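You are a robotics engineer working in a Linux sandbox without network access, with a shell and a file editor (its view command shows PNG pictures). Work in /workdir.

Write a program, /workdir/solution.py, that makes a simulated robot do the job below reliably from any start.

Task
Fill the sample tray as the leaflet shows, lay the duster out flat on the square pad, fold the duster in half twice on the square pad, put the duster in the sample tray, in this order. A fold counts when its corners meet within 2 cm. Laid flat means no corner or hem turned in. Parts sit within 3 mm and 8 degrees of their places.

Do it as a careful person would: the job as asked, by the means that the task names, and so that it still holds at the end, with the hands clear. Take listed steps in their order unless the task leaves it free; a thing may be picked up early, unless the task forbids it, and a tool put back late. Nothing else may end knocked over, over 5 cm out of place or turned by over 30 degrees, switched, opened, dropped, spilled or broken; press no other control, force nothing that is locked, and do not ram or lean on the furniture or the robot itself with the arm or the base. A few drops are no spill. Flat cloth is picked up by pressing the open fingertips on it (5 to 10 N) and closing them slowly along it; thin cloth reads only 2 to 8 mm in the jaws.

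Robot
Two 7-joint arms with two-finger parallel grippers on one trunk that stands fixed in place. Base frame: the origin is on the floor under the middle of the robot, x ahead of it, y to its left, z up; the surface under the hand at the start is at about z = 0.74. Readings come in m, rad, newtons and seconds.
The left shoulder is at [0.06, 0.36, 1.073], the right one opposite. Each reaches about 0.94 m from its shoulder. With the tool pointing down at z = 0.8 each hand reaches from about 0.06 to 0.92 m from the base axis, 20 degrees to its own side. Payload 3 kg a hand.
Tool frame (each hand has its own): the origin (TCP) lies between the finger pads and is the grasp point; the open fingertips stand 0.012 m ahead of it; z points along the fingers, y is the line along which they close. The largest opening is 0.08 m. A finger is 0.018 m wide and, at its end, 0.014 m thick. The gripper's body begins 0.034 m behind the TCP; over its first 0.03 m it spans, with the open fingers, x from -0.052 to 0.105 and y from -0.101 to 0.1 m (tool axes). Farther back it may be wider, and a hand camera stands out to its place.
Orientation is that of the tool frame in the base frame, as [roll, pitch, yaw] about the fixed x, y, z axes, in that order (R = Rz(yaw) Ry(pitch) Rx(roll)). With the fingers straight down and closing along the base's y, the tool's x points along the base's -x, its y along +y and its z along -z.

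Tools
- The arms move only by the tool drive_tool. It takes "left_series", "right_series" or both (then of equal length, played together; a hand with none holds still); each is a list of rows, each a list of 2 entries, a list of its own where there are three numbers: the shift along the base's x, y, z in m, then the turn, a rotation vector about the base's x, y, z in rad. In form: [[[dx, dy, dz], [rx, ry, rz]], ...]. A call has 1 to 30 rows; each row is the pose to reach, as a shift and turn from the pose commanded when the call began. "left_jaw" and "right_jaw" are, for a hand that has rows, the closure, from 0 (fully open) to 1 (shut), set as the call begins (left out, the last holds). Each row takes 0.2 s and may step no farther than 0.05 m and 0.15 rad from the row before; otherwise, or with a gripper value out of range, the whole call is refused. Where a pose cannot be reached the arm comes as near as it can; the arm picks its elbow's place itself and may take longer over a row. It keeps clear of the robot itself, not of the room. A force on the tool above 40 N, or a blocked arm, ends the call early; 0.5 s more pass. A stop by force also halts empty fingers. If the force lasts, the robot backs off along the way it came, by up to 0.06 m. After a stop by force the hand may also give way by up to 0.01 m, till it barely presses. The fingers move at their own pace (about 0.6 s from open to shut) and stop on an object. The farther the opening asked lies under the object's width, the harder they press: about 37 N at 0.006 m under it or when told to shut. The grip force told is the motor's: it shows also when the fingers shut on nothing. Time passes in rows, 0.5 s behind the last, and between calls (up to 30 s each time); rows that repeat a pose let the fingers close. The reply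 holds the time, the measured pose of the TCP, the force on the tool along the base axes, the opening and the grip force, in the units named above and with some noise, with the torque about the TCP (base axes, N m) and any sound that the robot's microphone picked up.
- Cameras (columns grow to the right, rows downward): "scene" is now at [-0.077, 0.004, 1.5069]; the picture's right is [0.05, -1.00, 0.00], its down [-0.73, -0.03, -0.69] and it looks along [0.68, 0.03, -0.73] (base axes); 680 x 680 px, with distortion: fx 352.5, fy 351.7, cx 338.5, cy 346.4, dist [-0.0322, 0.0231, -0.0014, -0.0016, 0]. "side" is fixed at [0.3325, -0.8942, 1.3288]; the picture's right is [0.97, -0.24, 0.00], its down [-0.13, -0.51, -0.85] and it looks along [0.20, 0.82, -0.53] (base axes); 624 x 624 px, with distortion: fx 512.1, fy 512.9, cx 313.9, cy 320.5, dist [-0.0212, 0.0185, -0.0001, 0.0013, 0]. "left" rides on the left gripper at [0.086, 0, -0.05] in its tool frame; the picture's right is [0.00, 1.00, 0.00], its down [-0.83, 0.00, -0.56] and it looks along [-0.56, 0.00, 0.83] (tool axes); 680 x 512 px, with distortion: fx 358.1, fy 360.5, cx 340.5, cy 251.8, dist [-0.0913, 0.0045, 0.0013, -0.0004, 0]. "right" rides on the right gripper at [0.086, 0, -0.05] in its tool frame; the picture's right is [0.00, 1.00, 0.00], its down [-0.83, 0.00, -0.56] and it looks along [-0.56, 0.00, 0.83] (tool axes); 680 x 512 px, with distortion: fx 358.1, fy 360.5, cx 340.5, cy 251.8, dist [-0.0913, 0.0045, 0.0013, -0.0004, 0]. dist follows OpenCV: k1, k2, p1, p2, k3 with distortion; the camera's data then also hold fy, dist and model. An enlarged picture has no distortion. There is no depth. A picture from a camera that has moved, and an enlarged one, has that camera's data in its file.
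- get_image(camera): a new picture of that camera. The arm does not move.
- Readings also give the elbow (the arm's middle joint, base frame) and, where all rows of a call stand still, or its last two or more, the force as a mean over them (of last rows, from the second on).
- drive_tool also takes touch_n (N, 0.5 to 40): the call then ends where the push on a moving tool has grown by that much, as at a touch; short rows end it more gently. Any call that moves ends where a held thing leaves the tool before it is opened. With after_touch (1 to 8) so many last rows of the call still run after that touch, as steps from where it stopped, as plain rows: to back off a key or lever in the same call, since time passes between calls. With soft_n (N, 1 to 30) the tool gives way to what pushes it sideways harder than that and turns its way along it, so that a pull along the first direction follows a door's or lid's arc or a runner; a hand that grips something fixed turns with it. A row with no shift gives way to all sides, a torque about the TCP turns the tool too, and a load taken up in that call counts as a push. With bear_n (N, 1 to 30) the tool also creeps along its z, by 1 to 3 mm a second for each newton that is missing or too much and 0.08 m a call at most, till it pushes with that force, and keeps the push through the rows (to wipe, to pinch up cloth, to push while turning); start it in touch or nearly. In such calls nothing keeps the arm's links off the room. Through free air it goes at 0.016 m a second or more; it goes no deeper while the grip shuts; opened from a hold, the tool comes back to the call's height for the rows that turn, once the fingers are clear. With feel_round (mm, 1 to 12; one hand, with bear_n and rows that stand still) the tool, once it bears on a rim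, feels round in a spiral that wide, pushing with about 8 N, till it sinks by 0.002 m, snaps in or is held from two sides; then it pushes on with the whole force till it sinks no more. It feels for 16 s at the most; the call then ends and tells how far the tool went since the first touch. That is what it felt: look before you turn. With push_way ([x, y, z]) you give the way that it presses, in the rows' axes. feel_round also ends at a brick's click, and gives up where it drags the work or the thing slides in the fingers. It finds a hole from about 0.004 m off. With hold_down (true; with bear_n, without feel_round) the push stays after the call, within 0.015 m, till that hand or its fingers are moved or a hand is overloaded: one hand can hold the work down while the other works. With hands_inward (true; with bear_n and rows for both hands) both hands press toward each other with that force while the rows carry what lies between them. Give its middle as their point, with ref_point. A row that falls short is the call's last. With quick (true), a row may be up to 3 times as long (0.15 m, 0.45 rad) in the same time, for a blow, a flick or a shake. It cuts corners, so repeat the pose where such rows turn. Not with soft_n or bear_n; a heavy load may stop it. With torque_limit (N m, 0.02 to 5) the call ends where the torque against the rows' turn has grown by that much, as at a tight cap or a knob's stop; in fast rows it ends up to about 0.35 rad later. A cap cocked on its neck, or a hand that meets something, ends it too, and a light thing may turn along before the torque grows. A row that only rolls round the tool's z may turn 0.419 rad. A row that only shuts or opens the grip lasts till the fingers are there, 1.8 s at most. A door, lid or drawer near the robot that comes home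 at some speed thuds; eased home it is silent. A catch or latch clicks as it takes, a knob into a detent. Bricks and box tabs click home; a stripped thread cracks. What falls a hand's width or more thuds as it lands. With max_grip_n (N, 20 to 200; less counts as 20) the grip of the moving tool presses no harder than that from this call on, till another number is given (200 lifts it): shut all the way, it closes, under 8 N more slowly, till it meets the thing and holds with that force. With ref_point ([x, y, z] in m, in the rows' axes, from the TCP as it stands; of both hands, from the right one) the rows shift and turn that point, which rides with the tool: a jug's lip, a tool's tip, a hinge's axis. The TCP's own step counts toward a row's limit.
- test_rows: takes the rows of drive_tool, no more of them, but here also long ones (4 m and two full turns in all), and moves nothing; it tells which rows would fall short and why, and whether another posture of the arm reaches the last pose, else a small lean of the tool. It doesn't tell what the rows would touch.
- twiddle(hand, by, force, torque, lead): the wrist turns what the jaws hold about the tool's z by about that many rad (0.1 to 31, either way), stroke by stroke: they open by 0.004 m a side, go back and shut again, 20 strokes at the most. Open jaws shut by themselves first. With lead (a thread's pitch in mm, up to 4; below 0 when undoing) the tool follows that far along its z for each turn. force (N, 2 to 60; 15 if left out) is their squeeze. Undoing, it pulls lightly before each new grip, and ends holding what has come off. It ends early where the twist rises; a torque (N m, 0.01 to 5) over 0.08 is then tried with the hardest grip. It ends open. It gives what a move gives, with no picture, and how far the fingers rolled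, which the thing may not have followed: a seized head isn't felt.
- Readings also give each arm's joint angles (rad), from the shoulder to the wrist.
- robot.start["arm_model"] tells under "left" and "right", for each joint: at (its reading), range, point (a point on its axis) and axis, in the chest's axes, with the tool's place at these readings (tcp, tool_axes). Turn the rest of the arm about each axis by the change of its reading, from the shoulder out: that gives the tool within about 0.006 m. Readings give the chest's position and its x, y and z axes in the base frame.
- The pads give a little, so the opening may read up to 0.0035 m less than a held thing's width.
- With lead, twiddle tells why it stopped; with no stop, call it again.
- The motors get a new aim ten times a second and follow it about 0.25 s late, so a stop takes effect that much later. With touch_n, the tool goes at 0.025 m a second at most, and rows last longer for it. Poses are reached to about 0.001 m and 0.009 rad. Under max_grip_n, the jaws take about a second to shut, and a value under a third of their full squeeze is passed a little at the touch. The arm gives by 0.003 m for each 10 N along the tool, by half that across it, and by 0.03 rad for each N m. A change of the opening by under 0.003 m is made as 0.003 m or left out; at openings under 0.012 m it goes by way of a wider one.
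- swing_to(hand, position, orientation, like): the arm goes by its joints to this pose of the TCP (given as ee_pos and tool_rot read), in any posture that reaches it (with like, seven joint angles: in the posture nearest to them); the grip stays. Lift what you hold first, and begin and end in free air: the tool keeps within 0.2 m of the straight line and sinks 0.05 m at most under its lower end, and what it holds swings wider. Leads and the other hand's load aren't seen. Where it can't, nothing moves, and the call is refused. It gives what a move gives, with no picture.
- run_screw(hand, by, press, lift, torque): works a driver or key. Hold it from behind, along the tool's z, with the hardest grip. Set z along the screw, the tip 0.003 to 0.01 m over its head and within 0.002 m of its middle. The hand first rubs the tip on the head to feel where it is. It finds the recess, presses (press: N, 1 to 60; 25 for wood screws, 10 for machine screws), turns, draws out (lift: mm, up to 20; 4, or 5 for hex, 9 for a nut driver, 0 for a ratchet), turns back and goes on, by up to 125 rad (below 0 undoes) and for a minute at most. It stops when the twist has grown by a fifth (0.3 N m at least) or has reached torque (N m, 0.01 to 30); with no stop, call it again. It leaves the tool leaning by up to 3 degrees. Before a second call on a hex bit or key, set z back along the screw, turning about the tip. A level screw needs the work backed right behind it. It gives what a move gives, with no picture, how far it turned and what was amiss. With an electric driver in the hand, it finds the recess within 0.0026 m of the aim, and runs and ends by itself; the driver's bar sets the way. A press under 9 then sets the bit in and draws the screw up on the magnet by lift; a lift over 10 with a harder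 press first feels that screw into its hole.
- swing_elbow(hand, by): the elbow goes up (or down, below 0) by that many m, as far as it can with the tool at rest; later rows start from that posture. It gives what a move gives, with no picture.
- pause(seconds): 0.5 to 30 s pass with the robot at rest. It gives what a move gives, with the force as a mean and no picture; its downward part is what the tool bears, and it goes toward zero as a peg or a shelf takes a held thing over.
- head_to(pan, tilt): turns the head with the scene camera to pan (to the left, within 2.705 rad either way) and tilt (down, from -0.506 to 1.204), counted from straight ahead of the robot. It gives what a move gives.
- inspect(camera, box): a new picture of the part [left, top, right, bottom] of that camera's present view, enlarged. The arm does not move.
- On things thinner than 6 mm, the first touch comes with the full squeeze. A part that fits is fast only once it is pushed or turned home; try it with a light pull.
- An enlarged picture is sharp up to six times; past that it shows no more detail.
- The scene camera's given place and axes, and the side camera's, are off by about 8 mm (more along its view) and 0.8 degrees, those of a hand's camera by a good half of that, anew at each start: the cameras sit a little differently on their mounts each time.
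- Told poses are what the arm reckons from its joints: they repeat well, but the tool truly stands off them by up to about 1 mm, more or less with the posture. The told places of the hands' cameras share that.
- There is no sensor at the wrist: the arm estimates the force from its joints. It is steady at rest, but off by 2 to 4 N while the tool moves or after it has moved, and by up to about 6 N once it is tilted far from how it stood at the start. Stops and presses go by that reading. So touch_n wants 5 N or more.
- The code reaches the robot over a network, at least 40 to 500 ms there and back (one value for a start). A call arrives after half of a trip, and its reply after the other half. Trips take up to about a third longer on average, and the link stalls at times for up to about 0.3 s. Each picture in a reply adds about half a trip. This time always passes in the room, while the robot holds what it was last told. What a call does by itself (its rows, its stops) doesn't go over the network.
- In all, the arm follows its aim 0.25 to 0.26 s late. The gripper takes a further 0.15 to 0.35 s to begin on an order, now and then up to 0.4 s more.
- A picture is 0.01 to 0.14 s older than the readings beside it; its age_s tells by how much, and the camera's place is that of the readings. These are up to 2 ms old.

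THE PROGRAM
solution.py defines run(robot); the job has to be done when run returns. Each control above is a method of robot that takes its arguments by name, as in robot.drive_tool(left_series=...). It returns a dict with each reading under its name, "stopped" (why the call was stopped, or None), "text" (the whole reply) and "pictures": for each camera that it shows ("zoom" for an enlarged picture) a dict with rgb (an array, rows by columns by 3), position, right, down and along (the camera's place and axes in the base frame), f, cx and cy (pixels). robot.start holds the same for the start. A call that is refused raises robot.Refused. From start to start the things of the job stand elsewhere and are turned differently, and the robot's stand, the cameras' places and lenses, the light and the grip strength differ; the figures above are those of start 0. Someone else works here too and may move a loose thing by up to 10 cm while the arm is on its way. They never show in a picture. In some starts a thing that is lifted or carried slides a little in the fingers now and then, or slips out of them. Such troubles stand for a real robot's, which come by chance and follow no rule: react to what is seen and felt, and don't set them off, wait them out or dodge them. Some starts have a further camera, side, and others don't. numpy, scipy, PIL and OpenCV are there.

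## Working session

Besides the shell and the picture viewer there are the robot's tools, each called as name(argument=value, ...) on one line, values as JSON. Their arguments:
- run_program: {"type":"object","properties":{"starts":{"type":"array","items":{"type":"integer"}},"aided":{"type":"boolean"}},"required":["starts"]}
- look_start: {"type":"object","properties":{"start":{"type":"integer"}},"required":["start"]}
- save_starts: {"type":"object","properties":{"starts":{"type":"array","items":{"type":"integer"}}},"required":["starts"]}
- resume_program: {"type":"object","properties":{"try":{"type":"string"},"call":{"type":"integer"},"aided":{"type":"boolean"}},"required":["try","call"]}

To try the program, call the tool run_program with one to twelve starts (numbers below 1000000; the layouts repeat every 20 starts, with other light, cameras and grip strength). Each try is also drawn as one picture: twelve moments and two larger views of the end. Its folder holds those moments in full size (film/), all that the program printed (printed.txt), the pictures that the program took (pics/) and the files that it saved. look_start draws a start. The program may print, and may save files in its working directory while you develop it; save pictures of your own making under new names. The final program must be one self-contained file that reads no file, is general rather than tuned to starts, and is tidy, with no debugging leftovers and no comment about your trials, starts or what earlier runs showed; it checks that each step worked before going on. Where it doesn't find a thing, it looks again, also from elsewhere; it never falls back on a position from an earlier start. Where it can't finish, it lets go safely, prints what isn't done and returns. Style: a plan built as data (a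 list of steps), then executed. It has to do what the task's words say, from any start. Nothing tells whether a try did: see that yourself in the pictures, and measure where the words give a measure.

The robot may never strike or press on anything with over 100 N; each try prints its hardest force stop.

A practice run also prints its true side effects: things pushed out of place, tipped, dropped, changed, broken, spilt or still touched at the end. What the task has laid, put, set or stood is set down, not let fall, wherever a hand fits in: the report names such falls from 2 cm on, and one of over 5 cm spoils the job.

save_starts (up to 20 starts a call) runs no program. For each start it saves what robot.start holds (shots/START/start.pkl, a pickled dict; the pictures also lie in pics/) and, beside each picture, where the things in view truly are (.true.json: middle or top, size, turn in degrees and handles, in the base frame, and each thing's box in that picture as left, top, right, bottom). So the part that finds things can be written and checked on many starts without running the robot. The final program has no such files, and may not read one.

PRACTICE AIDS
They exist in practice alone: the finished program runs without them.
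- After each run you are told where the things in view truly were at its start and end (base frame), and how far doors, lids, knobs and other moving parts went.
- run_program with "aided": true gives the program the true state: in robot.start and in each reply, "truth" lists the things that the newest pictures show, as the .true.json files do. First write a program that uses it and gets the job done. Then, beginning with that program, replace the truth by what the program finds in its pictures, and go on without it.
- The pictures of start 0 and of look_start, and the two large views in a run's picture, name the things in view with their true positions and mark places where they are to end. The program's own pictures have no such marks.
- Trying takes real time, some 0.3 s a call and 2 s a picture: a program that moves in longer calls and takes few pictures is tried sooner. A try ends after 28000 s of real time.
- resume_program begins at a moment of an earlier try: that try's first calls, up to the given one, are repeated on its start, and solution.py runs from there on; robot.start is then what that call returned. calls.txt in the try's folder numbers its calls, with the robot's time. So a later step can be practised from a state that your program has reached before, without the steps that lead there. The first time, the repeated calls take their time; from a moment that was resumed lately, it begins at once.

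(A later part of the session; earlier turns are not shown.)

```bash
cd /workdir; cat src/g_cloth.py
```

```text
# ---------------------------------------------------------------- handling the duster

PRESS_Z = TABLE_Z + 0.020
HOVER_Z = TABLE_Z + 0.060
X, Y = np.eye(2)

# inset: from the cloth's edge to the middle between the fingers; least: the opening that shows a good hold.
Pinch = namedtuple("Pinch", "opening inset force least")
HEAP_PINCH = Pinch(opening=0.035, inset=0.014, force=8, least=0.0008)
EDGE_PINCH = Pinch(opening=0.032, inset=0.009, force=7, least=0.0008)

# length: of the cloth under the hands; travel: of the hands as they come down; low, lean: how they end.
Landing = namedtuple("Landing", "length travel low lean")
SHEET_LANDING = Landing(length=0.256, travel=0.31, low=0.033, lean=0.38)
SPREAD_LANDING = Landing(length=0.23, travel=0.27, low=0.033, lean=0.3)


def home(job):
    """The frame in which the duster is to lie: on the pad, a little toward where both hands work best."""
    return np.array([*placed((np.clip(0.55 - job.pad[0], -0.018, 0.018), 0.0), job.pad), job.pad[2]])


def workable(job, hand, pose, opening):
    """The pose, tilted into reach with the fingertips level; None if it is out of reach or close to other things."""
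    pose = eased(hand, pose, heading(pose.yaw), most=0.4)
    if pose is None or clearance(job, pose, opening, None) <= 0:
        return None
    off_walls = max(box_gap(job.tray, TRAY_HALF, pose.position), -box_gap(bay_frame(job), BAY_HALF, pose.position))
    return pose if off_walls > 0.025 + opening / 2 else None


def one_hand(hand, place, closing, like=None):
    """A pose at place whose fingers close along a direction."""
    like = easy_yaw(hand, place) if like is None else like
    return Pose(at_height(place, PRESS_Z), nearest_angle(bearing(closing) + np.pi / 2, like, np.pi))


def in_line(middle, along, span, z=PRESS_Z):
    """Poses for both hands, back to back and span apart along a direction that runs from the right to the left one."""
    yaw = nearest_angle(bearing(along), np.pi / 2)
    return {hand: Pose(at_height(middle + along * OUTWARD[hand] * span / 2, z), yaw - np.pi * (hand == "left"))
            for hand in HANDS}


def by_hand(stations):
    return {hand: [station[hand] for station in stations] for hand in stations[0]}


def hand_span(job):
    return distance(*(job.body.pose(hand).position for hand in HANDS))


def holds(job, hand, least=0.0008):
    return least < job.body.opening(hand) < 0.02


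def press(job, poses, opening, force, slant=None):
    """Bring the fingertips down on the cloth; with slant, they stroke onto it along that shift (one for each hand)."""
    slant = slant or dict.fromkeys(poses, np.zeros(2))
    stations = [{hand: pose.shifted(at_height(-slant[hand] * back, high)) for hand, pose in poses.items()}
                for back, high in ((1.0, 0.045), (1.0, 0.012), (0.3, 0.004), (0.0, 0.0))]
    rise(job, poses, HOVER_Z)
    if not (job.body.drive(by_hand(stations[:1]), opening=opening) and job.body.drive(by_hand(stations[1:]), step=0.017)):
        raise Trouble("the hands cannot get down to the duster")
    job.body.stay(poses, 7, bear_n=force)


def pinch(job, poses, how, inward=None):
    """Press the open fingertips on the cloth and close them slowly along it.

    With inward, the finger on that side stays where it is and the other one comes to it, so that no layer is dragged.
    """
    body, poses = job.body, {hand: workable(job, hand, pose, how.opening) for hand, pose in poses.items()}
    if not all(poses.values()):
        raise Trouble("the duster cannot be pinched where it lies")
    press(job, poses, how.opening, how.force)
    if inward is None:
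        body.stay(poses, 3, opening=0.0, bear_n=how.force)
    else:
        widths = np.linspace(how.opening, 0.012, 6)
        for width, narrower in zip(widths, [*widths[1:], 0.0]):
            body.stay(poses, 2, narrower, at_height(inward * min(width - narrower, 0.008) / 2, 0.0), bear_n=how.force)
    body.drive({hand: [body.pose(hand).shifted(UP * 0.012)] for hand in poses}, step=0.006, opening=0.0)
    if not all(holds(job, hand, how.least) for hand in poses):
        raise Trouble("the pinch did not take the cloth")


def carry(job, stations, step=0.03, settle=0):
    """Move the hands that hold the cloth."""
    if not job.body.drive(by_hand(stations), step=step, settle=settle):
        raise Trouble("the duster slipped or the hands were stopped")
    if not all(holds(job, hand) for hand in stations[0]):
        raise Trouble("the duster slipped")


def land(job, lifted, ends, way, how):
    """Lift the cloth till it hangs, then draw it out along a direction, shallow at first so that no hem turns under."""
    def station(part, high):
        return {hand: Pose(at_height(pose.position[:2] + way * how.travel * (part - 1), TABLE_Z + high),
                           pose.yaw, way * how.lean * max(part, 0)) for hand, pose in ends.items()}

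    carry(job, [lifted, station(-0.05, how.length + 0.025)], settle=3)
    carry(job, [station(part, how.length - (how.length - how.low) * part ** 2) for part in np.linspace(0, 1, 9)], 0.025)


def drag(job, ends, force=4):
    """Move the hands that press on the cloth."""
    job.body.drive({hand: [pose.level(job.body.pose(hand).position[2])] for hand, pose in ends.items()},
                   step=0.015, bear_n=force)
    rise(job, ends, HOVER_Z)


def let_go(job, hands, opening=0.035):
    job.body.stay(hands, 2, opening=opening)
    rise(job, hands, HOVER_Z + 0.01)


def lay_aside(job):
    """After a mishap: lower what is still held onto the pad and let go."""
    holding = [hand for hand in HANDS if holds(job, hand)]
    routes = {hand: [job.body.pose(hand)] for hand in holding}
    if len(holding) == 1 and routes[holding[0]][0].position[2] > HOVER_Z:
        pose = routes[holding[0]][0]
        park(job, *set(HANDS) - set(holding))
        routes[holding[0]] = [pose.at(at_height(job.pad + [0, 0.03, 0], pose.position[2]))]
    if holding:
        job.body.drive({hand: poses + [poses[-1].level(min(poses[-1].position[2], TABLE_Z + 0.04))]
                        for hand, poses in routes.items()}, step=0.03)
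        let_go(job, holding)
    rise(job, HANDS, HOVER_Z)


# ---------------------------------------------------------------- opening the duster out

HEM_SPOT, TRAIL_HEM_SPOT = 0.08, 0.055
SHORT_TRAIL, LONG_TRAIL = 0.245, 0.305


def hem_spots(shape):
    """Indices into the outline that are likely to lie on a hem, a little way from a corner; the likeliest first."""
    options = []
    for corner, way in product(shape.corners, (1, -1)):
        straight = distance(shape.straight_from(corner, way, 0.006), corner.place)
        along = np.clip(straight - 0.015, 0.045, HEM_SPOT)
        worth = corner.clean + 4 * min(straight, 0.09) - (straight > DUSTER_SIDE)
        options.append((-worth, int(corner.index + way * along / shape.STEP) % len(shape.points)))
    return [index for _, index in sorted(options)] + list(range(0, len(shape.points), 20))


def fetch(job, shape):
    """Bring the duster back to the pad from on the tray or beyond it."""
    spots = sorted(Grid(shape.middle, 0.15, 0.02).points(0.0).reshape(-1, 3)[:, :2], key=shape.depth, reverse=True)
    poses = (one_hand("right", spot, X).shifted(UP * 0.01) for spot in spots if shape.depth(spot) > 0.01)
    pose = next((pose for pose in poses if workable(job, "right", pose, HEAP_PINCH.opening)), None)
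    if pose is None:
        raise Trouble("the duster is out of reach")
    park(job, "left")
    pinch(job, {"right": pose}, HEAP_PINCH)
    carry(job, [{"right": pose.level(TABLE_Z + 0.32)}])
    lay_aside(job)


def lift_and_trail(job, shape, spots):
    """Hang the duster from the left hand, by the first of these spots that it can pinch, and lay it down in a trail."""
    poses = (one_hand("left", shape.points[i] + shape.inward(i) * HEAP_PINCH.inset, shape.inward(i)) for i in spots)
    pose = next((pose for pose in poses if workable(job, "left", pose, HEAP_PINCH.opening)), None)
    if pose is None:
        raise Trouble("the duster is out of reach")
    pinch(job, {"left": pose}, HEAP_PINCH)
    far_left = max(job.pad[1] - 0.1, 0.0)
    x, y = np.clip(job.pad[0] - 0.05, 0.43, 0.52 - 0.3 * far_left), job.pad[1] - 0.25 * far_left
    yaw = nearest_angle(-np.pi / 2, pose.yaw)
    carry(job, [{"left": station} for station in (
        Pose(at_height((pose.position[:2] + shape.middle) / 2, TABLE_Z + 0.21), pose.yaw),
        Pose(at_height(shape.middle, TABLE_Z + 0.41), pose.yaw), Pose([x, y - 0.09, TABLE_Z + 0.41], yaw))],
        step=0.04, settle=3)
    carry(job, [{"left": Pose([x, y + aside, TABLE_Z + high], yaw)}
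                for aside, high in ((-0.08, 0.35), (0.03, 0.29), (0.26, 0.07), (0.32, 0.045))])


def see_trail(job):
    """The outline of the trail, and its tip, which is a corner of the duster."""
    held = job.body.pose("left").position[:2]
    view = look_from(job, "right", looking_pose(at_height(held - [0, 0.27], TABLE_Z), 0.30, np.pi / 2, 0.35))
    shape = duster_shape(view, held - [0, 0.2], 0.25)
    if shape is None:
        raise Trouble("the duster's trail is not in sight")
    index = int(np.argmax(np.linalg.norm(shape.points - held, axis=1)))
    tip = shape.points[index]
    near_tip = shape.points[np.linalg.norm(shape.points - tip, axis=1) < 0.04]
    print('  NOTE trail', round(distance(tip, held), 3))
    return shape, Corner(tip, unit(near_tip.mean(0) - tip), 0.0, index)


def tip_grips(tip):
    """Poses for the right hand that take the very tip of a trail."""
    return [one_hand("right", tip.place + tip.inward * 0.018, closing, np.pi / 2) for closing in (normal(tip.inward), X)]


def hem_grips(shape, tip):
    """Poses for the right hand that take a hem beside the tip of a trail, the one that runs out wider first."""
    held = unit(shape.middle - tip.place)
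    spots = [int(tip.index + way * TRAIL_HEM_SPOT / shape.STEP) % len(shape.points) for way in (1, -1)]
    spots.sort(key=lambda i: unit(shape.points[i] - tip.place) @ held)
    print('  NOTE hem')
    return [one_hand("right", shape.points[i] + shape.inward(i) * EDGE_PINCH.inset, shape.inward(i), np.pi / 2) for i in spots]


def spread_across(job, grips):
    """Take the trail's far end too, stretch the duster between the hands and lay it down so that a hem faces the robot."""
    pose = next((pose for pose in grips if workable(job, "right", pose, HEAP_PINCH.opening)), grips[0])
    pinch(job, {"right": pose}, HEAP_PINCH)
    way, end = heading(-0.4), np.array([max(job.pad[0] + 0.04, 0.62), job.pad[1] + 0.05])
    start = end - way * SPREAD_LANDING.travel
    carry(job, [{hand: job.body.pose(hand).level(TABLE_Z + 0.13) for hand in HANDS},
                in_line(start, normal(way), hand_span(job) - 0.017, TABLE_Z + 0.26)])
    job.body.drive(by_hand([in_line(start, normal(way), 0.40, TABLE_Z + 0.26)]), step=0.005, touch_n=5)
    span = hand_span(job) - 0.008
    print('  NOTE span', round(span, 3))
    land(job, in_line(start, normal(way), span, TABLE_Z + 0.26), in_line(end, normal(way), span), way, SPREAD_LANDING)
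    let_go(job, HANDS)
    return end - way * 0.09


def open_out(job, shape, attempt):
    """Spread the duster between a corner and a spot on a hem across from it; gives the place where it lies.

    A short trail is a bundle, which falls open when hung by its tip; a long one hangs by a corner, else by a hem.
    """
    spots = hem_spots(shape)[attempt // 2 % 3:]
    for _ in range(3):
        lift_and_trail(job, shape, spots)
        trail, tip = see_trail(job)
        length = distance(tip.place, job.body.pose("left").position[:2])
        if length > SHORT_TRAIL:
            return spread_across(job, hem_grips(trail, tip) if length > LONG_TRAIL else tip_grips(tip))
        let_go(job, ["left"])
        shape = look_at_duster(job, tip.place + Y * length / 2)
        spots = np.argsort(np.linalg.norm(shape.points - tip.place, axis=1))
    return shape.middle


def best_edge(job, shape):
    """Poses for pinching the straight edge that is most likely a whole hem, and its inward way; or None."""
    options = []
    for corner, way, turn in product(shape.corners, (1, -1), (1, -1)):
        end = shape.straight_from(corner, way)
        length, along = distance(end, corner.place), unit(end - corner.place)
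        partners = [other.clean for other in shape.corners if distance(other.place, end) < 0.02]
        is_hem = corner.clean > 0.25 and length > 0.17 or partners and 0.23 < length < DUSTER_SIDE + 0.005
        inward = normal(along) * way
        poses = in_line((corner.place + end) / 2 + inward * EDGE_PINCH.inset, along * turn, length - 0.028)
        if is_hem and along[1] * turn > (0.5 if length < 0.24 else 0.25) and \
                all(workable(job, hand, pose, EDGE_PINCH.opening) for hand, pose in poses.items()):
            worth = length + 0.1 * (corner.clean + max(partners, default=0)) + 0.03 * along[1] * turn
            options.append((worth, poses, inward))
    return max(options, key=lambda option: option[0])[1:] if options else None


def lay_out(job, poses, inward):
    """Lift the duster by an edge and draw it down onto the pad, the other side up, which undoes the pinch's crease."""
    pinch(job, poses, EDGE_PINCH)
    right, left = (poses[hand].position[:2] for hand in ("right", "left"))
    along, span, travel = unit(left - right), distance(left, right), SHEET_LANDING.travel
    way = X * np.sign(inward @ -normal(along))
    start = np.clip(home(job)[:2] + way * (0.125 - travel), [0.31, -np.inf], [0.82, np.inf])
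    land(job, in_line((left + right) / 2 + inward * 0.05, along, span, TABLE_Z + 0.2),
         in_line(start + way * travel, Y, span), way, SHEET_LANDING)
    let_go(job, HANDS)


# ---------------------------------------------------------------- smoothing the duster

def inside(shape, spot, depth=0.016):
    """A spot of the shape's frame, drawn toward the middle till it lies on the cloth."""
    return next((spot * part for part in np.arange(1, 0.3, -0.03)
                 if shape.depth(placed(spot * part, shape.frame)) > depth), spot * 0.3)


def comb(job, shape, goal):
    """Draw the duster forward or back by its two leading corners, which unrolls what is turned under behind."""
    way = np.sign(goal[0] - shape.frame[0]) or 1.0
    short = DUSTER_SIDE / 2 - shape.half
    spots = {hand: inside(shape, (shape.half - 0.024) * [way, OUTWARD[hand]]) for hand in HANDS}
    starts = {hand: Pose(at_height(placed(spot, shape.frame), PRESS_Z), -OUTWARD[hand] * np.pi / 2 + shape.frame[2])
              for hand, spot in spots.items()}
    wider = np.clip(short[1], 0.0, 0.010) + 0.001
    ends = {hand: Pose(at_height(placed(spot + [way * short[0], OUTWARD[hand] * wider], goal), PRESS_Z),
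                       -OUTWARD[hand] * np.pi / 2 + goal[2]) for hand, spot in spots.items()}
    if min(box_gap(job.tray, TRAY_HALF, pose.position) for pose in starts.values()) < 0.03:
        raise Trouble("the duster lies too close to the tray")
    press(job, starts, 0.0, 4, {hand: np.array([way * 0.035, OUTWARD[hand] * 0.02]) for hand in HANDS})
    drag(job, ends)


def draw_sideways(job, shape, goal):
    """Draw the duster left or right by its leading edge."""
    way = np.sign(goal[1] - shape.frame[1]) or 1.0
    spot = Y * way * (shape.half[1] - 0.03)
    start = Pose(at_height(placed(spot, shape.frame), PRESS_Z), shape.frame[2] - np.pi / 2)
    end = Pose(at_height(placed(Y * way * (DUSTER_SIDE / 2 - 0.03), goal), PRESS_Z), goal[2] - np.pi / 2)
    if box_gap(job.tray, TRAY_HALF, start.position) < 0.03:
        raise Trouble("the duster lies too close to the tray")
    press(job, {"left": start}, MAX_OPENING, 5)
    drag(job, {"left": end}, 5)


def brush(job, shape, axis):
    """Sweep the fingertips outward over two opposite edges, just above the cloth, which turns hems out."""
    for way, share in product((1, -1), (1, -1)):
        out = placed(axis * way, (0, 0, shape.frame[2]))
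        edge = placed(axis * way * shape.half + normal(axis) * share * (shape.half @ np.abs(normal(axis)) - 0.062), shape.frame)
        start, end = (one_hand("left", edge + out * ahead, normal(out), -0.8) for ahead in (-0.06, 0.03))
        end = eased("left", end, heading(end.yaw), 0.4)
        if end and clearance(job, end, MAX_OPENING, None) > 0.002:
            start = end.at(start.position)
            job.body.move("left", start.level(HOVER_Z), opening=MAX_OPENING)
            job.body.move("left", start, end, end.level(HOVER_Z), step=0.02)


def iron_corners(job, shape):
    """Stroke each blunt corner outward, just above the cloth, and press its crease flat."""
    for way, tip in zip(SQUARE, shape.tips):
        corner, out = placed(way * shape.half, shape.frame), unit(placed(way, (0, 0, shape.frame[2])))
        end = eased("left", one_hand("left", corner - out * 0.012, out))
        if tip.clean < 0.55 and end and workable(job, "left", end, 0.0):
            start = end.at(at_height(corner - out * (0.045 + 2 * max(0.0, -shape.depth(corner))), PRESS_Z + 0.003))
            press(job, {"left": start}, 0.0, 4)
            z = job.body.pose("left").position[2] + 0.003
            job.body.move("left", start.level(z), end.level(z), step=0.01)
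            job.body.stay(["left"], 7, bear_n=10)
            job.body.move("left", end.shifted(at_height(out * 0.004, 0.045)))


def comb_lengthwise(job, shape):
    comb(job, shape, home(job) + [0.07 if job.pad[0] < 0.57 else -0.065, 0, 0])


def comb_sideways(job, shape):
    draw_sideways(job, shape, home(job) + [0, 0.07, 0])


def brush_lengthwise(job, shape):
    brush(job, shape, X)


def brush_sideways(job, shape):
    brush(job, shape, Y)


def is_flat(shape):
    """Whether the outline is the whole square, with sharp corners and straight hems."""
    return (shape.spread > 0.94 and shape.sides.min() > DUSTER_SIDE - 0.0115 and shape.notch < 0.011
            and min(tip.clean for tip in shape.tips) > 0.35)


def is_squarish(shape):
    return shape.spread > 0.8 and shape.spread * DUSTER_SIDE ** 2 > 0.88 * 4 * shape.half.prod()


def on_pad(job, shape):
    return box_gap(job.pad, PAD_HALF, shape.points).max() < -0.003


def next_smoothing(shape, done):
    """The smoothing move that this shape calls for, the least tried one first."""
    short = shape.sides < DUSTER_SIDE - 0.009
    lengthwise, sideways = short[[0, 2]].any() or not short.any(), short[[1, 3]].any() or not short.any()
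    blunt = min(tip.clean for tip in shape.tips) < 0.45 and shape.spread > 0.92
    moves = [move for move, wanted in ((iron_corners, blunt), (comb_lengthwise, lengthwise), (comb_sideways, sideways),
                                       (brush_lengthwise, lengthwise), (brush_sideways, sideways)) if wanted]
    return min(moves, key=done.count)


def worth_laying(shape, laid):
    """Whether laying the duster out once more may help, given how far it was spread before each earlier laying."""
    if shape.spread < 0.62:
        return not laid
    return len(laid) < 2 or len(laid) < 5 and (shape.spread > 0.85 or shape.spread > laid[-1] + 0.04)


def lay_flat(job):
    """Open the duster out and smooth it till it lies flat on the pad."""
    near, smoothed, laid, trails = spot_duster(job), [], [], 0
    for _ in range(60):
        shape = look_at_duster(job, near)
        near, off = job.pad[:2], shape.frame - home(job)
        if is_flat(shape) and on_pad(job, shape):
            return
        try:
            if within(job.tray, shape.middle)[1] < TRAY_HALF[1] + 0.02:
                fetch(job, shape)
            elif is_squarish(shape) and abs(off[1]) > max(abs(off[0]), 0.03):
                draw_sideways(job, shape, home(job))
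            elif is_squarish(shape) and (is_flat(shape) or abs(off[0]) > 0.04):
                comb(job, shape, home(job))
            elif is_squarish(shape) and len(smoothed) < 5:
                smoothed.append(next_smoothing(shape, smoothed))
                print('  DO', smoothed[-1].__name__)
                smoothed[-1](job, shape)
            elif worth_laying(shape, laid) and (edge := best_edge(job, shape)):
                smoothed, laid = [], laid + [shape.spread]
                print('  DO lay')
                lay_out(job, *edge)
            else:
                smoothed, laid, trails = [], [], trails + 1
                print('  DO trail')
                near = open_out(job, shape, trails - 1)
        except Trouble as trouble:
            print("Laying the duster out:", trouble)
            lay_aside(job)
    raise Trouble("it will not lie flat")
```

```bash
cd /workdir; cat src/a_base.py src/f_shape.py
```

```text
"""Fill the sample tray, lay the duster flat, fold it twice and put it in the tray."""
from collections import Counter, namedtuple
from functools import partial
from itertools import product

import cv2
import numpy as np
from scipy import ndimage, optimize
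from scipy.spatial.transform import Rotation

HANDS = ("left", "right")
SHOULDER = {"left": np.array([0.06, 0.36, 1.073]), "right": np.array([0.06, -0.36, 1.073])}
OUTWARD = {"left": 1, "right": -1}
MAX_OPENING = 0.08
FINGERTIP = 0.012
CAMERA_MOUNT = np.array([0.086, 0.0, -0.05])
CAMERA_TILT = np.arctan2(0.563, 0.8265)
FINGERS_DOWN = Rotation.from_matrix(np.diag([-1.0, 1.0, -1.0]))
UP = np.array([0.0, 0.0, 1.0])
TABLE_Z = 0.74


class Trouble(Exception):
    """A step did not work out."""


# ---------------------------------------------------------------- geometry

def unit(v):
    v = np.asarray(v, float)
    return v / max(np.linalg.norm(v), 1e-12)


def heading(angle):
    return np.array([np.cos(angle), np.sin(angle)])


def bearing(v):
    return float(np.arctan2(v[1], v[0]))


def normal(v):
    return np.array([-v[1], v[0]])


def distance(a, b):
    return float(np.linalg.norm(np.asarray(a) - np.asarray(b)))


def nearest_angle(angle, to, period=2 * np.pi):
    return (angle - to + period / 2) % period - period / 2 + to


def at_height(xy, z):
    xy = np.asarray(xy, float)[..., :2]
    return np.concatenate([xy, np.broadcast_to(z, xy.shape[:-1])[..., None]], -1)


def placed(points, frame):
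    """Points of a thing's own frame in the base frame; frame is (x, y, yaw)."""
    c, s = np.cos(frame[2]), np.sin(frame[2])
    return np.asarray(points, float) @ np.array([[c, s], [-s, c]]) + np.asarray(frame[:2])


def within(frame, points):
    """Points of the base frame in a thing's own frame."""
    return placed(np.asarray(points)[..., :2] - frame[:2], (0, 0, -frame[2]))


class Pose(namedtuple("Pose", "position yaw lean")):
    """A tool pose: yaw 0 has the camera toward the robot, lean is the way the wrist is tipped (rad)."""

    def __new__(cls, position, yaw=0.0, lean=(0.0, 0.0)):
        return super().__new__(cls, np.array(position, float), float(yaw), np.array(lean, float))

    @property
    def rotation(self):
        tip = Rotation.from_rotvec([-self.lean[1], self.lean[0], 0.0])
        return tip * Rotation.from_euler("z", self.yaw) * FINGERS_DOWN

    def at(self, position):
        return Pose(position, self.yaw, self.lean)

    def shifted(self, shift):
        return self.at(self.position + shift)

    def level(self, z):
        return self.at(at_height(self.position, z))

    def toward(self, other, part):
        return Pose(*(a + (b - a) * part for a, b in zip(self, other)))


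def easy_yaw(hand, position):
    """The yaw in the middle of the wrist's range at this place."""
    return bearing(np.asarray(position)[:2] - SHOULDER[hand][:2]) - OUTWARD[hand] * np.pi / 4


def arm_span(hand, pose):
    """How far the wrist's middle stands from the shoulder."""
    tilt = np.linalg.norm(pose.lean)
    axis = np.array([*(pose.lean * np.sinc(tilt / np.pi)), np.cos(tilt)])
    flange = pose.position + 0.207 * axis - SHOULDER[hand]
    along = flange @ axis
    return float(np.hypot(np.linalg.norm(flange - along * axis) - 0.088, along))


def in_reach(hand, pose):
    return 0.215 < arm_span(hand, pose) < 0.704 and abs(pose.yaw - easy_yaw(hand, pose.position)) < 2.65


def eased(hand, pose, axis=None, most=0.8):
    """The pose, leaned as little as it takes to come within reach (only along axis, if given), or None."""
    way = unit(SHOULDER[hand][:2] - pose.position[:2]) if axis is None else axis
    leaned = (Pose(pose.position, pose.yaw, pose.lean + way * amount * sign)
              for amount in np.arange(0, most + 0.01, 0.02) for sign in (1, -1))
    return next((option for option in leaned if in_reach(hand, option)), None)


def in_steps(stations, step, turn):
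    """Stations (each with a pose for every moving hand), with others put between them to keep the steps small."""
    rows = stations[:1]
    for goals in stations[1:]:
        legs = list(zip(rows[-1], goals))
        count = max(1, *(int(np.ceil(max(distance(a.position, b.position) / step,
                                         np.hypot(a.yaw - b.yaw, distance(a.lean, b.lean)) / turn))) for a, b in legs))
        rows += [[a.toward(b, (i + 1) / count) for a, b in legs] for i in range(count)]
    return rows


def looking_pose(target, height, yaw=0.0, slant=0.0):
    """The pose from which a hand's camera looks at target, slant rad off the vertical."""
    pose = Pose(target, yaw, heading(yaw) * (CAMERA_TILT - slant))
    along = pose.rotation.apply([-np.sin(CAMERA_TILT), 0.0, np.cos(CAMERA_TILT)])
    return pose.shifted(-along * height - pose.rotation.apply(CAMERA_MOUNT))


# ---------------------------------------------------------------- pictures

class View:
    """A picture with its camera; error is the mount's shift and turn in the camera's own axes."""

    def __init__(self, picture, error=np.zeros(6)):
        self.picture = picture
        self.rgb = picture["rgb"]
        axes = np.column_stack([picture["right"], picture["down"], picture["along"]])
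        self.position = np.asarray(picture["position"]) + axes @ error[:3]
        self.axes = axes @ Rotation.from_rotvec(error[3:]).as_matrix()
        self.focus = np.array([picture["f"], picture.get("fy", picture["f"])])
        self.middle = np.array([picture["cx"], picture["cy"]])
        self.dist = np.asarray(picture.get("dist", np.zeros(5)), float)
        self.size = np.array(self.rgb.shape[1::-1])

    def _distort(self, q):
        k1, k2, p1, p2, k3 = self.dist
        x, y = q[..., 0], q[..., 1]
        r2 = np.minimum(x * x + y * y, 3.0)
        gain = 1 + r2 * (k1 + r2 * (k2 + r2 * k3))
        return np.stack([x * gain + 2 * p1 * x * y + p2 * (r2 + 2 * x * x),
                         y * gain + 2 * p2 * x * y + p1 * (r2 + 2 * y * y)], -1)

    def project(self, points):
        local = (np.asarray(points, float) - self.position) @ self.axes
        return self._distort(local[..., :2] / np.maximum(local[..., 2:], 1e-4)) * self.focus + self.middle

    def on_plane(self, pixels, z):
        seen = (np.asarray(pixels, float) - self.middle) / self.focus
        q = seen.copy()
        for _ in range(12):
            q += seen - self._distort(q)
        rays = at_height(q, 1.0) @ self.axes.T
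        return self.position[:2] + rays[..., :2] * ((z - self.position[2]) / rays[..., 2:])

    def shows(self, points, margin=2):
        pixels = self.project(points)
        return np.all((pixels >= margin) & (pixels <= self.size - 1 - margin), -1)

    def sample(self, points, image=None):
        """The picture's values at a grid (rows, columns, 3) of points."""
        pixels = self.project(points).clip(-9, 4000).astype(np.float32)
        image = self.rgb.astype(np.float32) if image is None else image
        return cv2.remap(image, pixels[..., 0], pixels[..., 1], cv2.INTER_LINEAR, borderMode=cv2.BORDER_REPLICATE)


class Grid:
    """A map of a level plane: rows run along x, columns along y."""

    def __init__(self, middle, half, cell):
        self.cell = cell
        self.origin = np.asarray(middle, float)[:2] - half
        self.shape = tuple(np.round(2 * np.broadcast_to(half, 2) / cell).astype(int) + 1)

    def points(self, z):
        return at_height(self.place(np.moveaxis(np.indices(self.shape), 0, -1)), z)

    def place(self, index):
        return self.origin + np.asarray(index) * self.cell

    def index(self, xy):
        return (np.asarray(xy)[..., :2] - self.origin) / self.cell


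# ---------------------------------------------------------------- the robot

class Body:
    """The robot's controls in terms of poses, with its newest readings."""

    def __init__(self, robot):
        self.robot = robot
        self.readings = dict(robot.start)
        self.pictures = dict(robot.start["pictures"])
        self.camera_error = {camera: np.zeros(6) for camera in HANDS + ("scene",)}

    def call(self, control, **arguments):
        try:
            reply = getattr(self.robot, control)(**arguments)
        except self.robot.Refused as refusal:
            raise Trouble(f"{control} was refused: {refusal}") from refusal
        self.readings.update(reply)
        return reply

    def pose(self, hand):
        position = self.readings[hand + "_ee_pos"]
        rotation = Rotation.from_euler("xyz", self.readings[hand + "_tool_rot"])
        wrist = -rotation.apply(UP)
        lean = unit(wrist[:2]) * np.arccos(np.clip(wrist[2], -1, 1))
        twist = Pose(position, 0.0, lean).rotation.inv() * rotation
        return Pose(position, nearest_angle(-twist.as_rotvec()[2], easy_yaw(hand, position)), lean)

    def opening(self, hand):
        return self.readings[hand + "_opening"]

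    def joints(self, hand):
        return list(self.readings[hand + "_joint angles"])

    def drive(self, routes, step=0.045, opening=None, settle=0, **options):
        """Take each hand through its list of poses, leaned where the reach asks for it; tells whether it got there."""
        hands = list(routes)
        start = [self.pose(hand) for hand in hands]
        rows = [[eased(hand, pose) or pose for hand, pose in zip(hands, row)]
                for row in in_steps([start, *zip(*routes.values())], step, 0.12)[1:]]
        rows = in_steps([start] + rows + rows[-1:] * settle, 0.049, 0.128)
        for first in range(0, len(rows) - 1, 30):
            part, arguments = rows[first + 1:first + 31], dict(options)
            for hand, origin, poses in zip(hands, rows[first], zip(*part)):
                arguments[hand + "_series"] = [[(pose.position - origin.position).tolist(),
                                                (pose.rotation * origin.rotation.inv()).as_rotvec().tolist()]
                                               for pose in poses]
                if opening is not None and first == 0:
                    arguments[hand + "_jaw"] = 1 - opening / MAX_OPENING
            stopped = self.call("drive_tool", **arguments)["stopped"]
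            if stopped or any(distance(self.pose(hand).position, goal.position) > 0.012
                              for hand, goal in zip(hands, part[-1])):
                return False
        return True

    def move(self, hand, *poses, **options):
        return self.drive({hand: poses}, **options)

    def stay(self, hands, rows=1, opening=None, shift=(0.0, 0.0, 0.0), **options):
        """Stand still, after a small shift at most, while the fingers move or the tool bears down."""
        for hand in hands:
            options[hand + "_series"] = [[[float(v) for v in shift], [0.0] * 3]] * rows
            if opening is not None:
                options[hand + "_jaw"] = 1 - opening / MAX_OPENING
        return self.call("drive_tool", **options)

    def view(self, camera):
        self.pictures[camera] = self.call("get_image", camera=camera)["pictures"][camera]
        return View(self.pictures[camera], self.camera_error[camera])

    def camera(self, camera):
        """The camera as it stands now, with its last picture."""
        picture = dict(self.pictures[camera])
        if camera in HANDS:
            pose = self.pose(camera)
            sine, cosine = np.sin(CAMERA_TILT), np.cos(CAMERA_TILT)
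            right, down, along = pose.rotation.apply([[0, 1, 0], [-cosine, 0, -sine], [-sine, 0, cosine]])
            picture.update(position=pose.position + pose.rotation.apply(CAMERA_MOUNT),
                           right=right, down=down, along=along)
        return View(picture, self.camera_error[camera])

    def close_up(self, camera, point, radius):
        """An enlarged picture of what lies within radius of point."""
        now = self.camera(camera)
        zoom = np.clip(now.size[1] * distance(point, now.position) / (2 * radius * now.focus[0]), 1.05, 5.9)
        half = now.size / zoom / 2
        middle = np.clip(now.project(point), half, now.size - half)
        box = [int(v) for v in np.concatenate([middle - half, middle + half])]
        return View(self.call("inspect", camera=camera, box=box)["pictures"]["zoom"], self.camera_error[camera])


# ---------------------------------------------------------------- seeing the duster

DUSTER_SIDE = 0.267
DUSTER_HUE = 54
CLOTH_Z = TABLE_Z + 0.004
FINGERS_ROW, FINGERS_GAP = 0.70, (0.30, 0.68)
Corner = namedtuple("Corner", "place inward clean index")


def clear_of_fingers(view, points, margin=6):
    """Which points a hand's camera shows beside its own open fingers."""
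    column, row = np.moveaxis(view.project(points) / view.size, -1, 0)
    return view.shows(points, margin) & ((row < FINGERS_ROW) | ((column > FINGERS_GAP[0]) & (column < FINGERS_GAP[1])))


class Shape:
    """The duster's outline seen from above: points anticlockwise, a step apart.

    The tips are in the order near right, far right, far left, near left; the sides right, far, left, near.
    """

    STEP = 0.002

    def __init__(self, view, mask, grid):
        self.view, self.mask, self.grid = view, mask, grid
        self.spread = float(mask.sum()) * (grid.cell / DUSTER_SIDE) ** 2
        self.middle = grid.place(np.argwhere(mask).mean(0))
        contour = max(cv2.findContours(np.uint8(mask), cv2.RETR_EXTERNAL, cv2.CHAIN_APPROX_NONE)[0], key=len)
        points = grid.place(ndimage.gaussian_filter1d(contour[:, 0, ::-1].astype(float), 1.5, axis=0, mode="wrap"))
        if cv2.contourArea(np.float32(points), oriented=True) < 0:
            points = points[::-1]
        points = np.vstack([points, points[:1]])
        run = np.r_[0, np.cumsum(np.linalg.norm(np.diff(points, axis=0), axis=1))]
        even = np.arange(0, run[-1], self.STEP)
        self.points = np.column_stack([np.interp(even, run, points[:, i]) for i in range(2)])
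        self.corners = self._corners()
        self.frame, self.half = self._rectangle()
        self.tips = [self._tip(placed(way, (0, 0, self.frame[2]))) for way in SQUARE]
        self.sides = np.array([distance(self.tips[i].place, self.tips[(i + 1) % 4].place) for i in range(4)])
        self.notch = max(-self.depth(point) for point in outline(np.array([tip.place for tip in self.tips]), 20)[0])

    def _rectangle(self):
        """The frame and the half sizes of the smallest rectangle round the outline."""
        middle, _, degrees = cv2.minAreaRect(np.float32(self.points))
        frame = np.array([*middle, nearest_angle(np.radians(degrees), 0, np.pi / 2)])
        return frame, np.abs(within(frame, self.points)).max(0)

    def _tip(self, way):
        """The corner that lies farthest out in a direction."""
        index = int(np.argmax(self.points @ way))
        near = [corner for corner in self.corners if distance(corner.place, self.points[index]) < 0.008]
        return near[0] if near else Corner(self.points[index], -unit(way), 0.0, index)

    def depth(self, place):
        """How far a place lies inside the outline."""
        return cv2.pointPolygonTest(np.float32(self.points * 1000), (place[0] * 1000, place[1] * 1000), True) / 1000

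    def edge_at(self, place, inward):
        """Where a line through a place enters the outline."""
        aside = np.abs((self.points - place) @ normal(inward))
        near = self.points[aside < 0.009]
        depth = (near - place) @ inward
        return place + inward * np.median(depth[depth < depth.min() + 0.02]) if len(near) else place

    def stretch(self, index, first, last):
        """The outline's points from first to last m on from an index (back, if below 0)."""
        steps = np.arange(round(abs(first) / self.STEP), round(abs(last) / self.STEP) + 1) * int(np.sign(last))
        return self.points[(index + steps) % len(self.points)]

    def inward(self, index):
        return normal(unit(self.stretch(index, 0, 0.012)[-1] - self.stretch(index, 0, -0.012)[-1]))

    def _corners(self):
        """The outline's tips; clean is 1 for a sharp right angle between straight sides."""
        ahead, behind = ((np.roll(self.points, k, 0) - self.points) @ [1, 1j] for k in (-12, 12))
        angle = np.angle(behind / ahead) % (2 * np.pi)
        corners = []
        for index in np.flatnonzero((angle < 2.3) & (angle == ndimage.minimum_filter1d(angle, 21, mode="wrap"))):
            sides = [self.stretch(index, 0.008, way * 0.045) for way in (1, -1)]
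            lines = [(side.mean(0), unit(side[len(side) // 2:].mean(0) - side[:len(side) // 2].mean(0)))
                     for side in sides]
            wobble = max(np.std(side @ normal(line[1])) for side, line in zip(sides, lines))
            blunt = distance(crossing(*lines), self.points[index])
            askew = np.arcsin(np.clip(lines[0][1] @ lines[1][1], -1, 1))
            clean = np.exp(-(askew / 0.35) ** 2 - (blunt / 0.008) ** 2 - (wobble / 0.0025) ** 2)
            place = crossing(*lines) if blunt < 0.006 else self.points[index]
            corners.append(Corner(place, unit(lines[0][1] + lines[1][1]), float(clean), int(index)))
        return corners

    def straight_from(self, corner, way, slack=0.012):
        """The far end of the straight stretch of outline that leaves a corner."""
        side = self.stretch(corner.index, 0, way * 1.1 * DUSTER_SIDE) - corner.place
        reach = np.linalg.norm(side, axis=1)
        first = heading(bearing(corner.inward) - way * np.pi / 4)
        good = [i for i in range(10, len(side)) if reach[i] < DUSTER_SIDE + 0.01 and unit(side[i]) @ first > 0.9
                and np.abs(side[:i] @ normal(unit(side[i]))).max() < slack]
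        return corner.place + side[max(good, key=lambda i: reach[i], default=10)]


def duster_shape(view, near, half=0.36, z=CLOTH_Z, cell=0.001):
    grid = Grid(near, half, cell)
    mask = colour_patch(view, grid, z, DUSTER_HUE)
    return Shape(view, mask, grid) if mask.sum() * cell ** 2 > 0.0012 else None


def spot_duster(job):
    """Where the duster lies, roughly, by the head's camera."""
    park(job, *HANDS)
    for pan in (0.0, 0.45, -0.45):
        job.body.call("head_to", pan=pan, tilt=0.87)
        shape = duster_shape(job.body.view("scene"), WORK_MIDDLE + [0, 0.2], WORK_HALF, cell=0.003)
        if shape and shape.spread > 0.08:
            return shape.middle
    raise Trouble("the duster is not in sight")


def clings(job, hand):
    """Whether the duster hangs on a fingertip of the open, raised hand."""
    view, pose = job.body.view(hand), job.body.pose(hand)
    round_tip = Grid((0.0, 0.045), 0.014, 0.002).points(FINGERTIP + 0.003)
    tips = (pose.position + (round_tip * [1, side, 1]) @ pose.rotation.as_matrix().T for side in (1, -1))
    share = max(has_hue(view, points, DUSTER_HUE).mean() for points in tips)
    if share > 0.03: print('  NOTE clings', hand, share)
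    return share > 0.25


def clear_hands(job):
    """Raise the hands from the duster, and shake it off low over the table if it clings to a finger."""
    body = job.body
    hands = [hand for hand in HANDS if body.pose(hand).position[2] < TABLE_Z + 0.12]
    rise(job, hands, TABLE_Z + 0.07)
    for _ in range(3):
        if not hands:
            return
        raised = {hand: Pose(at_height(body.pose(hand).position, TABLE_Z + 0.28), body.pose(hand).yaw) for hand in hands}
        body.drive({hand: [pose] for hand, pose in raised.items()}, opening=MAX_OPENING)
        hands = [hand for hand in hands if clings(job, hand)]
        for hand in hands:
            body.move(hand, raised[hand].level(TABLE_Z + 0.17))
            body.call("drive_tool", quick=True,
                      **{hand + "_series": [[[0, 0, dip], [0, 0, 0]] for dip in (-0.07, 0) * 3 + (0,)]})


def overhead_poses(job, near, turn):
    """The camera that can look down on a place, and the poses of both hands for that."""
    yaw = -np.pi / 2 + turn
    left = looking_pose(at_height(near + heading(yaw) * 0.07, TABLE_Z), 0.45, yaw, 0.15)
    if arm_span("left", left) < 0.72:
        aside = Pose([max(job.pad[0] - 0.08, 0.42), min(job.pad[1], near[1]) - 0.42, 0.95], np.pi / 2)
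        return "left", {"left": [left], "right": [aside]}
    park(job, "left")
    return "right", {"right": [looking_pose(at_height(near, TABLE_Z), 0.42, turn, 0.2)]}


def look_at_duster(job, near):
    """The duster's whole outline, seen from above."""
    clear_hands(job)
    for attempt in range(5):
        camera, routes = overhead_poses(job, near, 0.5 * (attempt % 2))
        if job.body.drive(routes, opening=MAX_OPENING):
            view = job.body.view(camera)
            shape = duster_shape(view, near)
            if shape and shape.spread > 0.08:
                if clear_of_fingers(view, at_height(shape.points, CLOTH_Z)).all():
                    job.duster = shape
                    job.body.robot.seen(shape)
                    unwind(job, 0.4)
                    return shape
                near = shape.frame[:2]
                continue
        near = spot_duster(job)
    raise Trouble("the duster cannot be seen whole")
```

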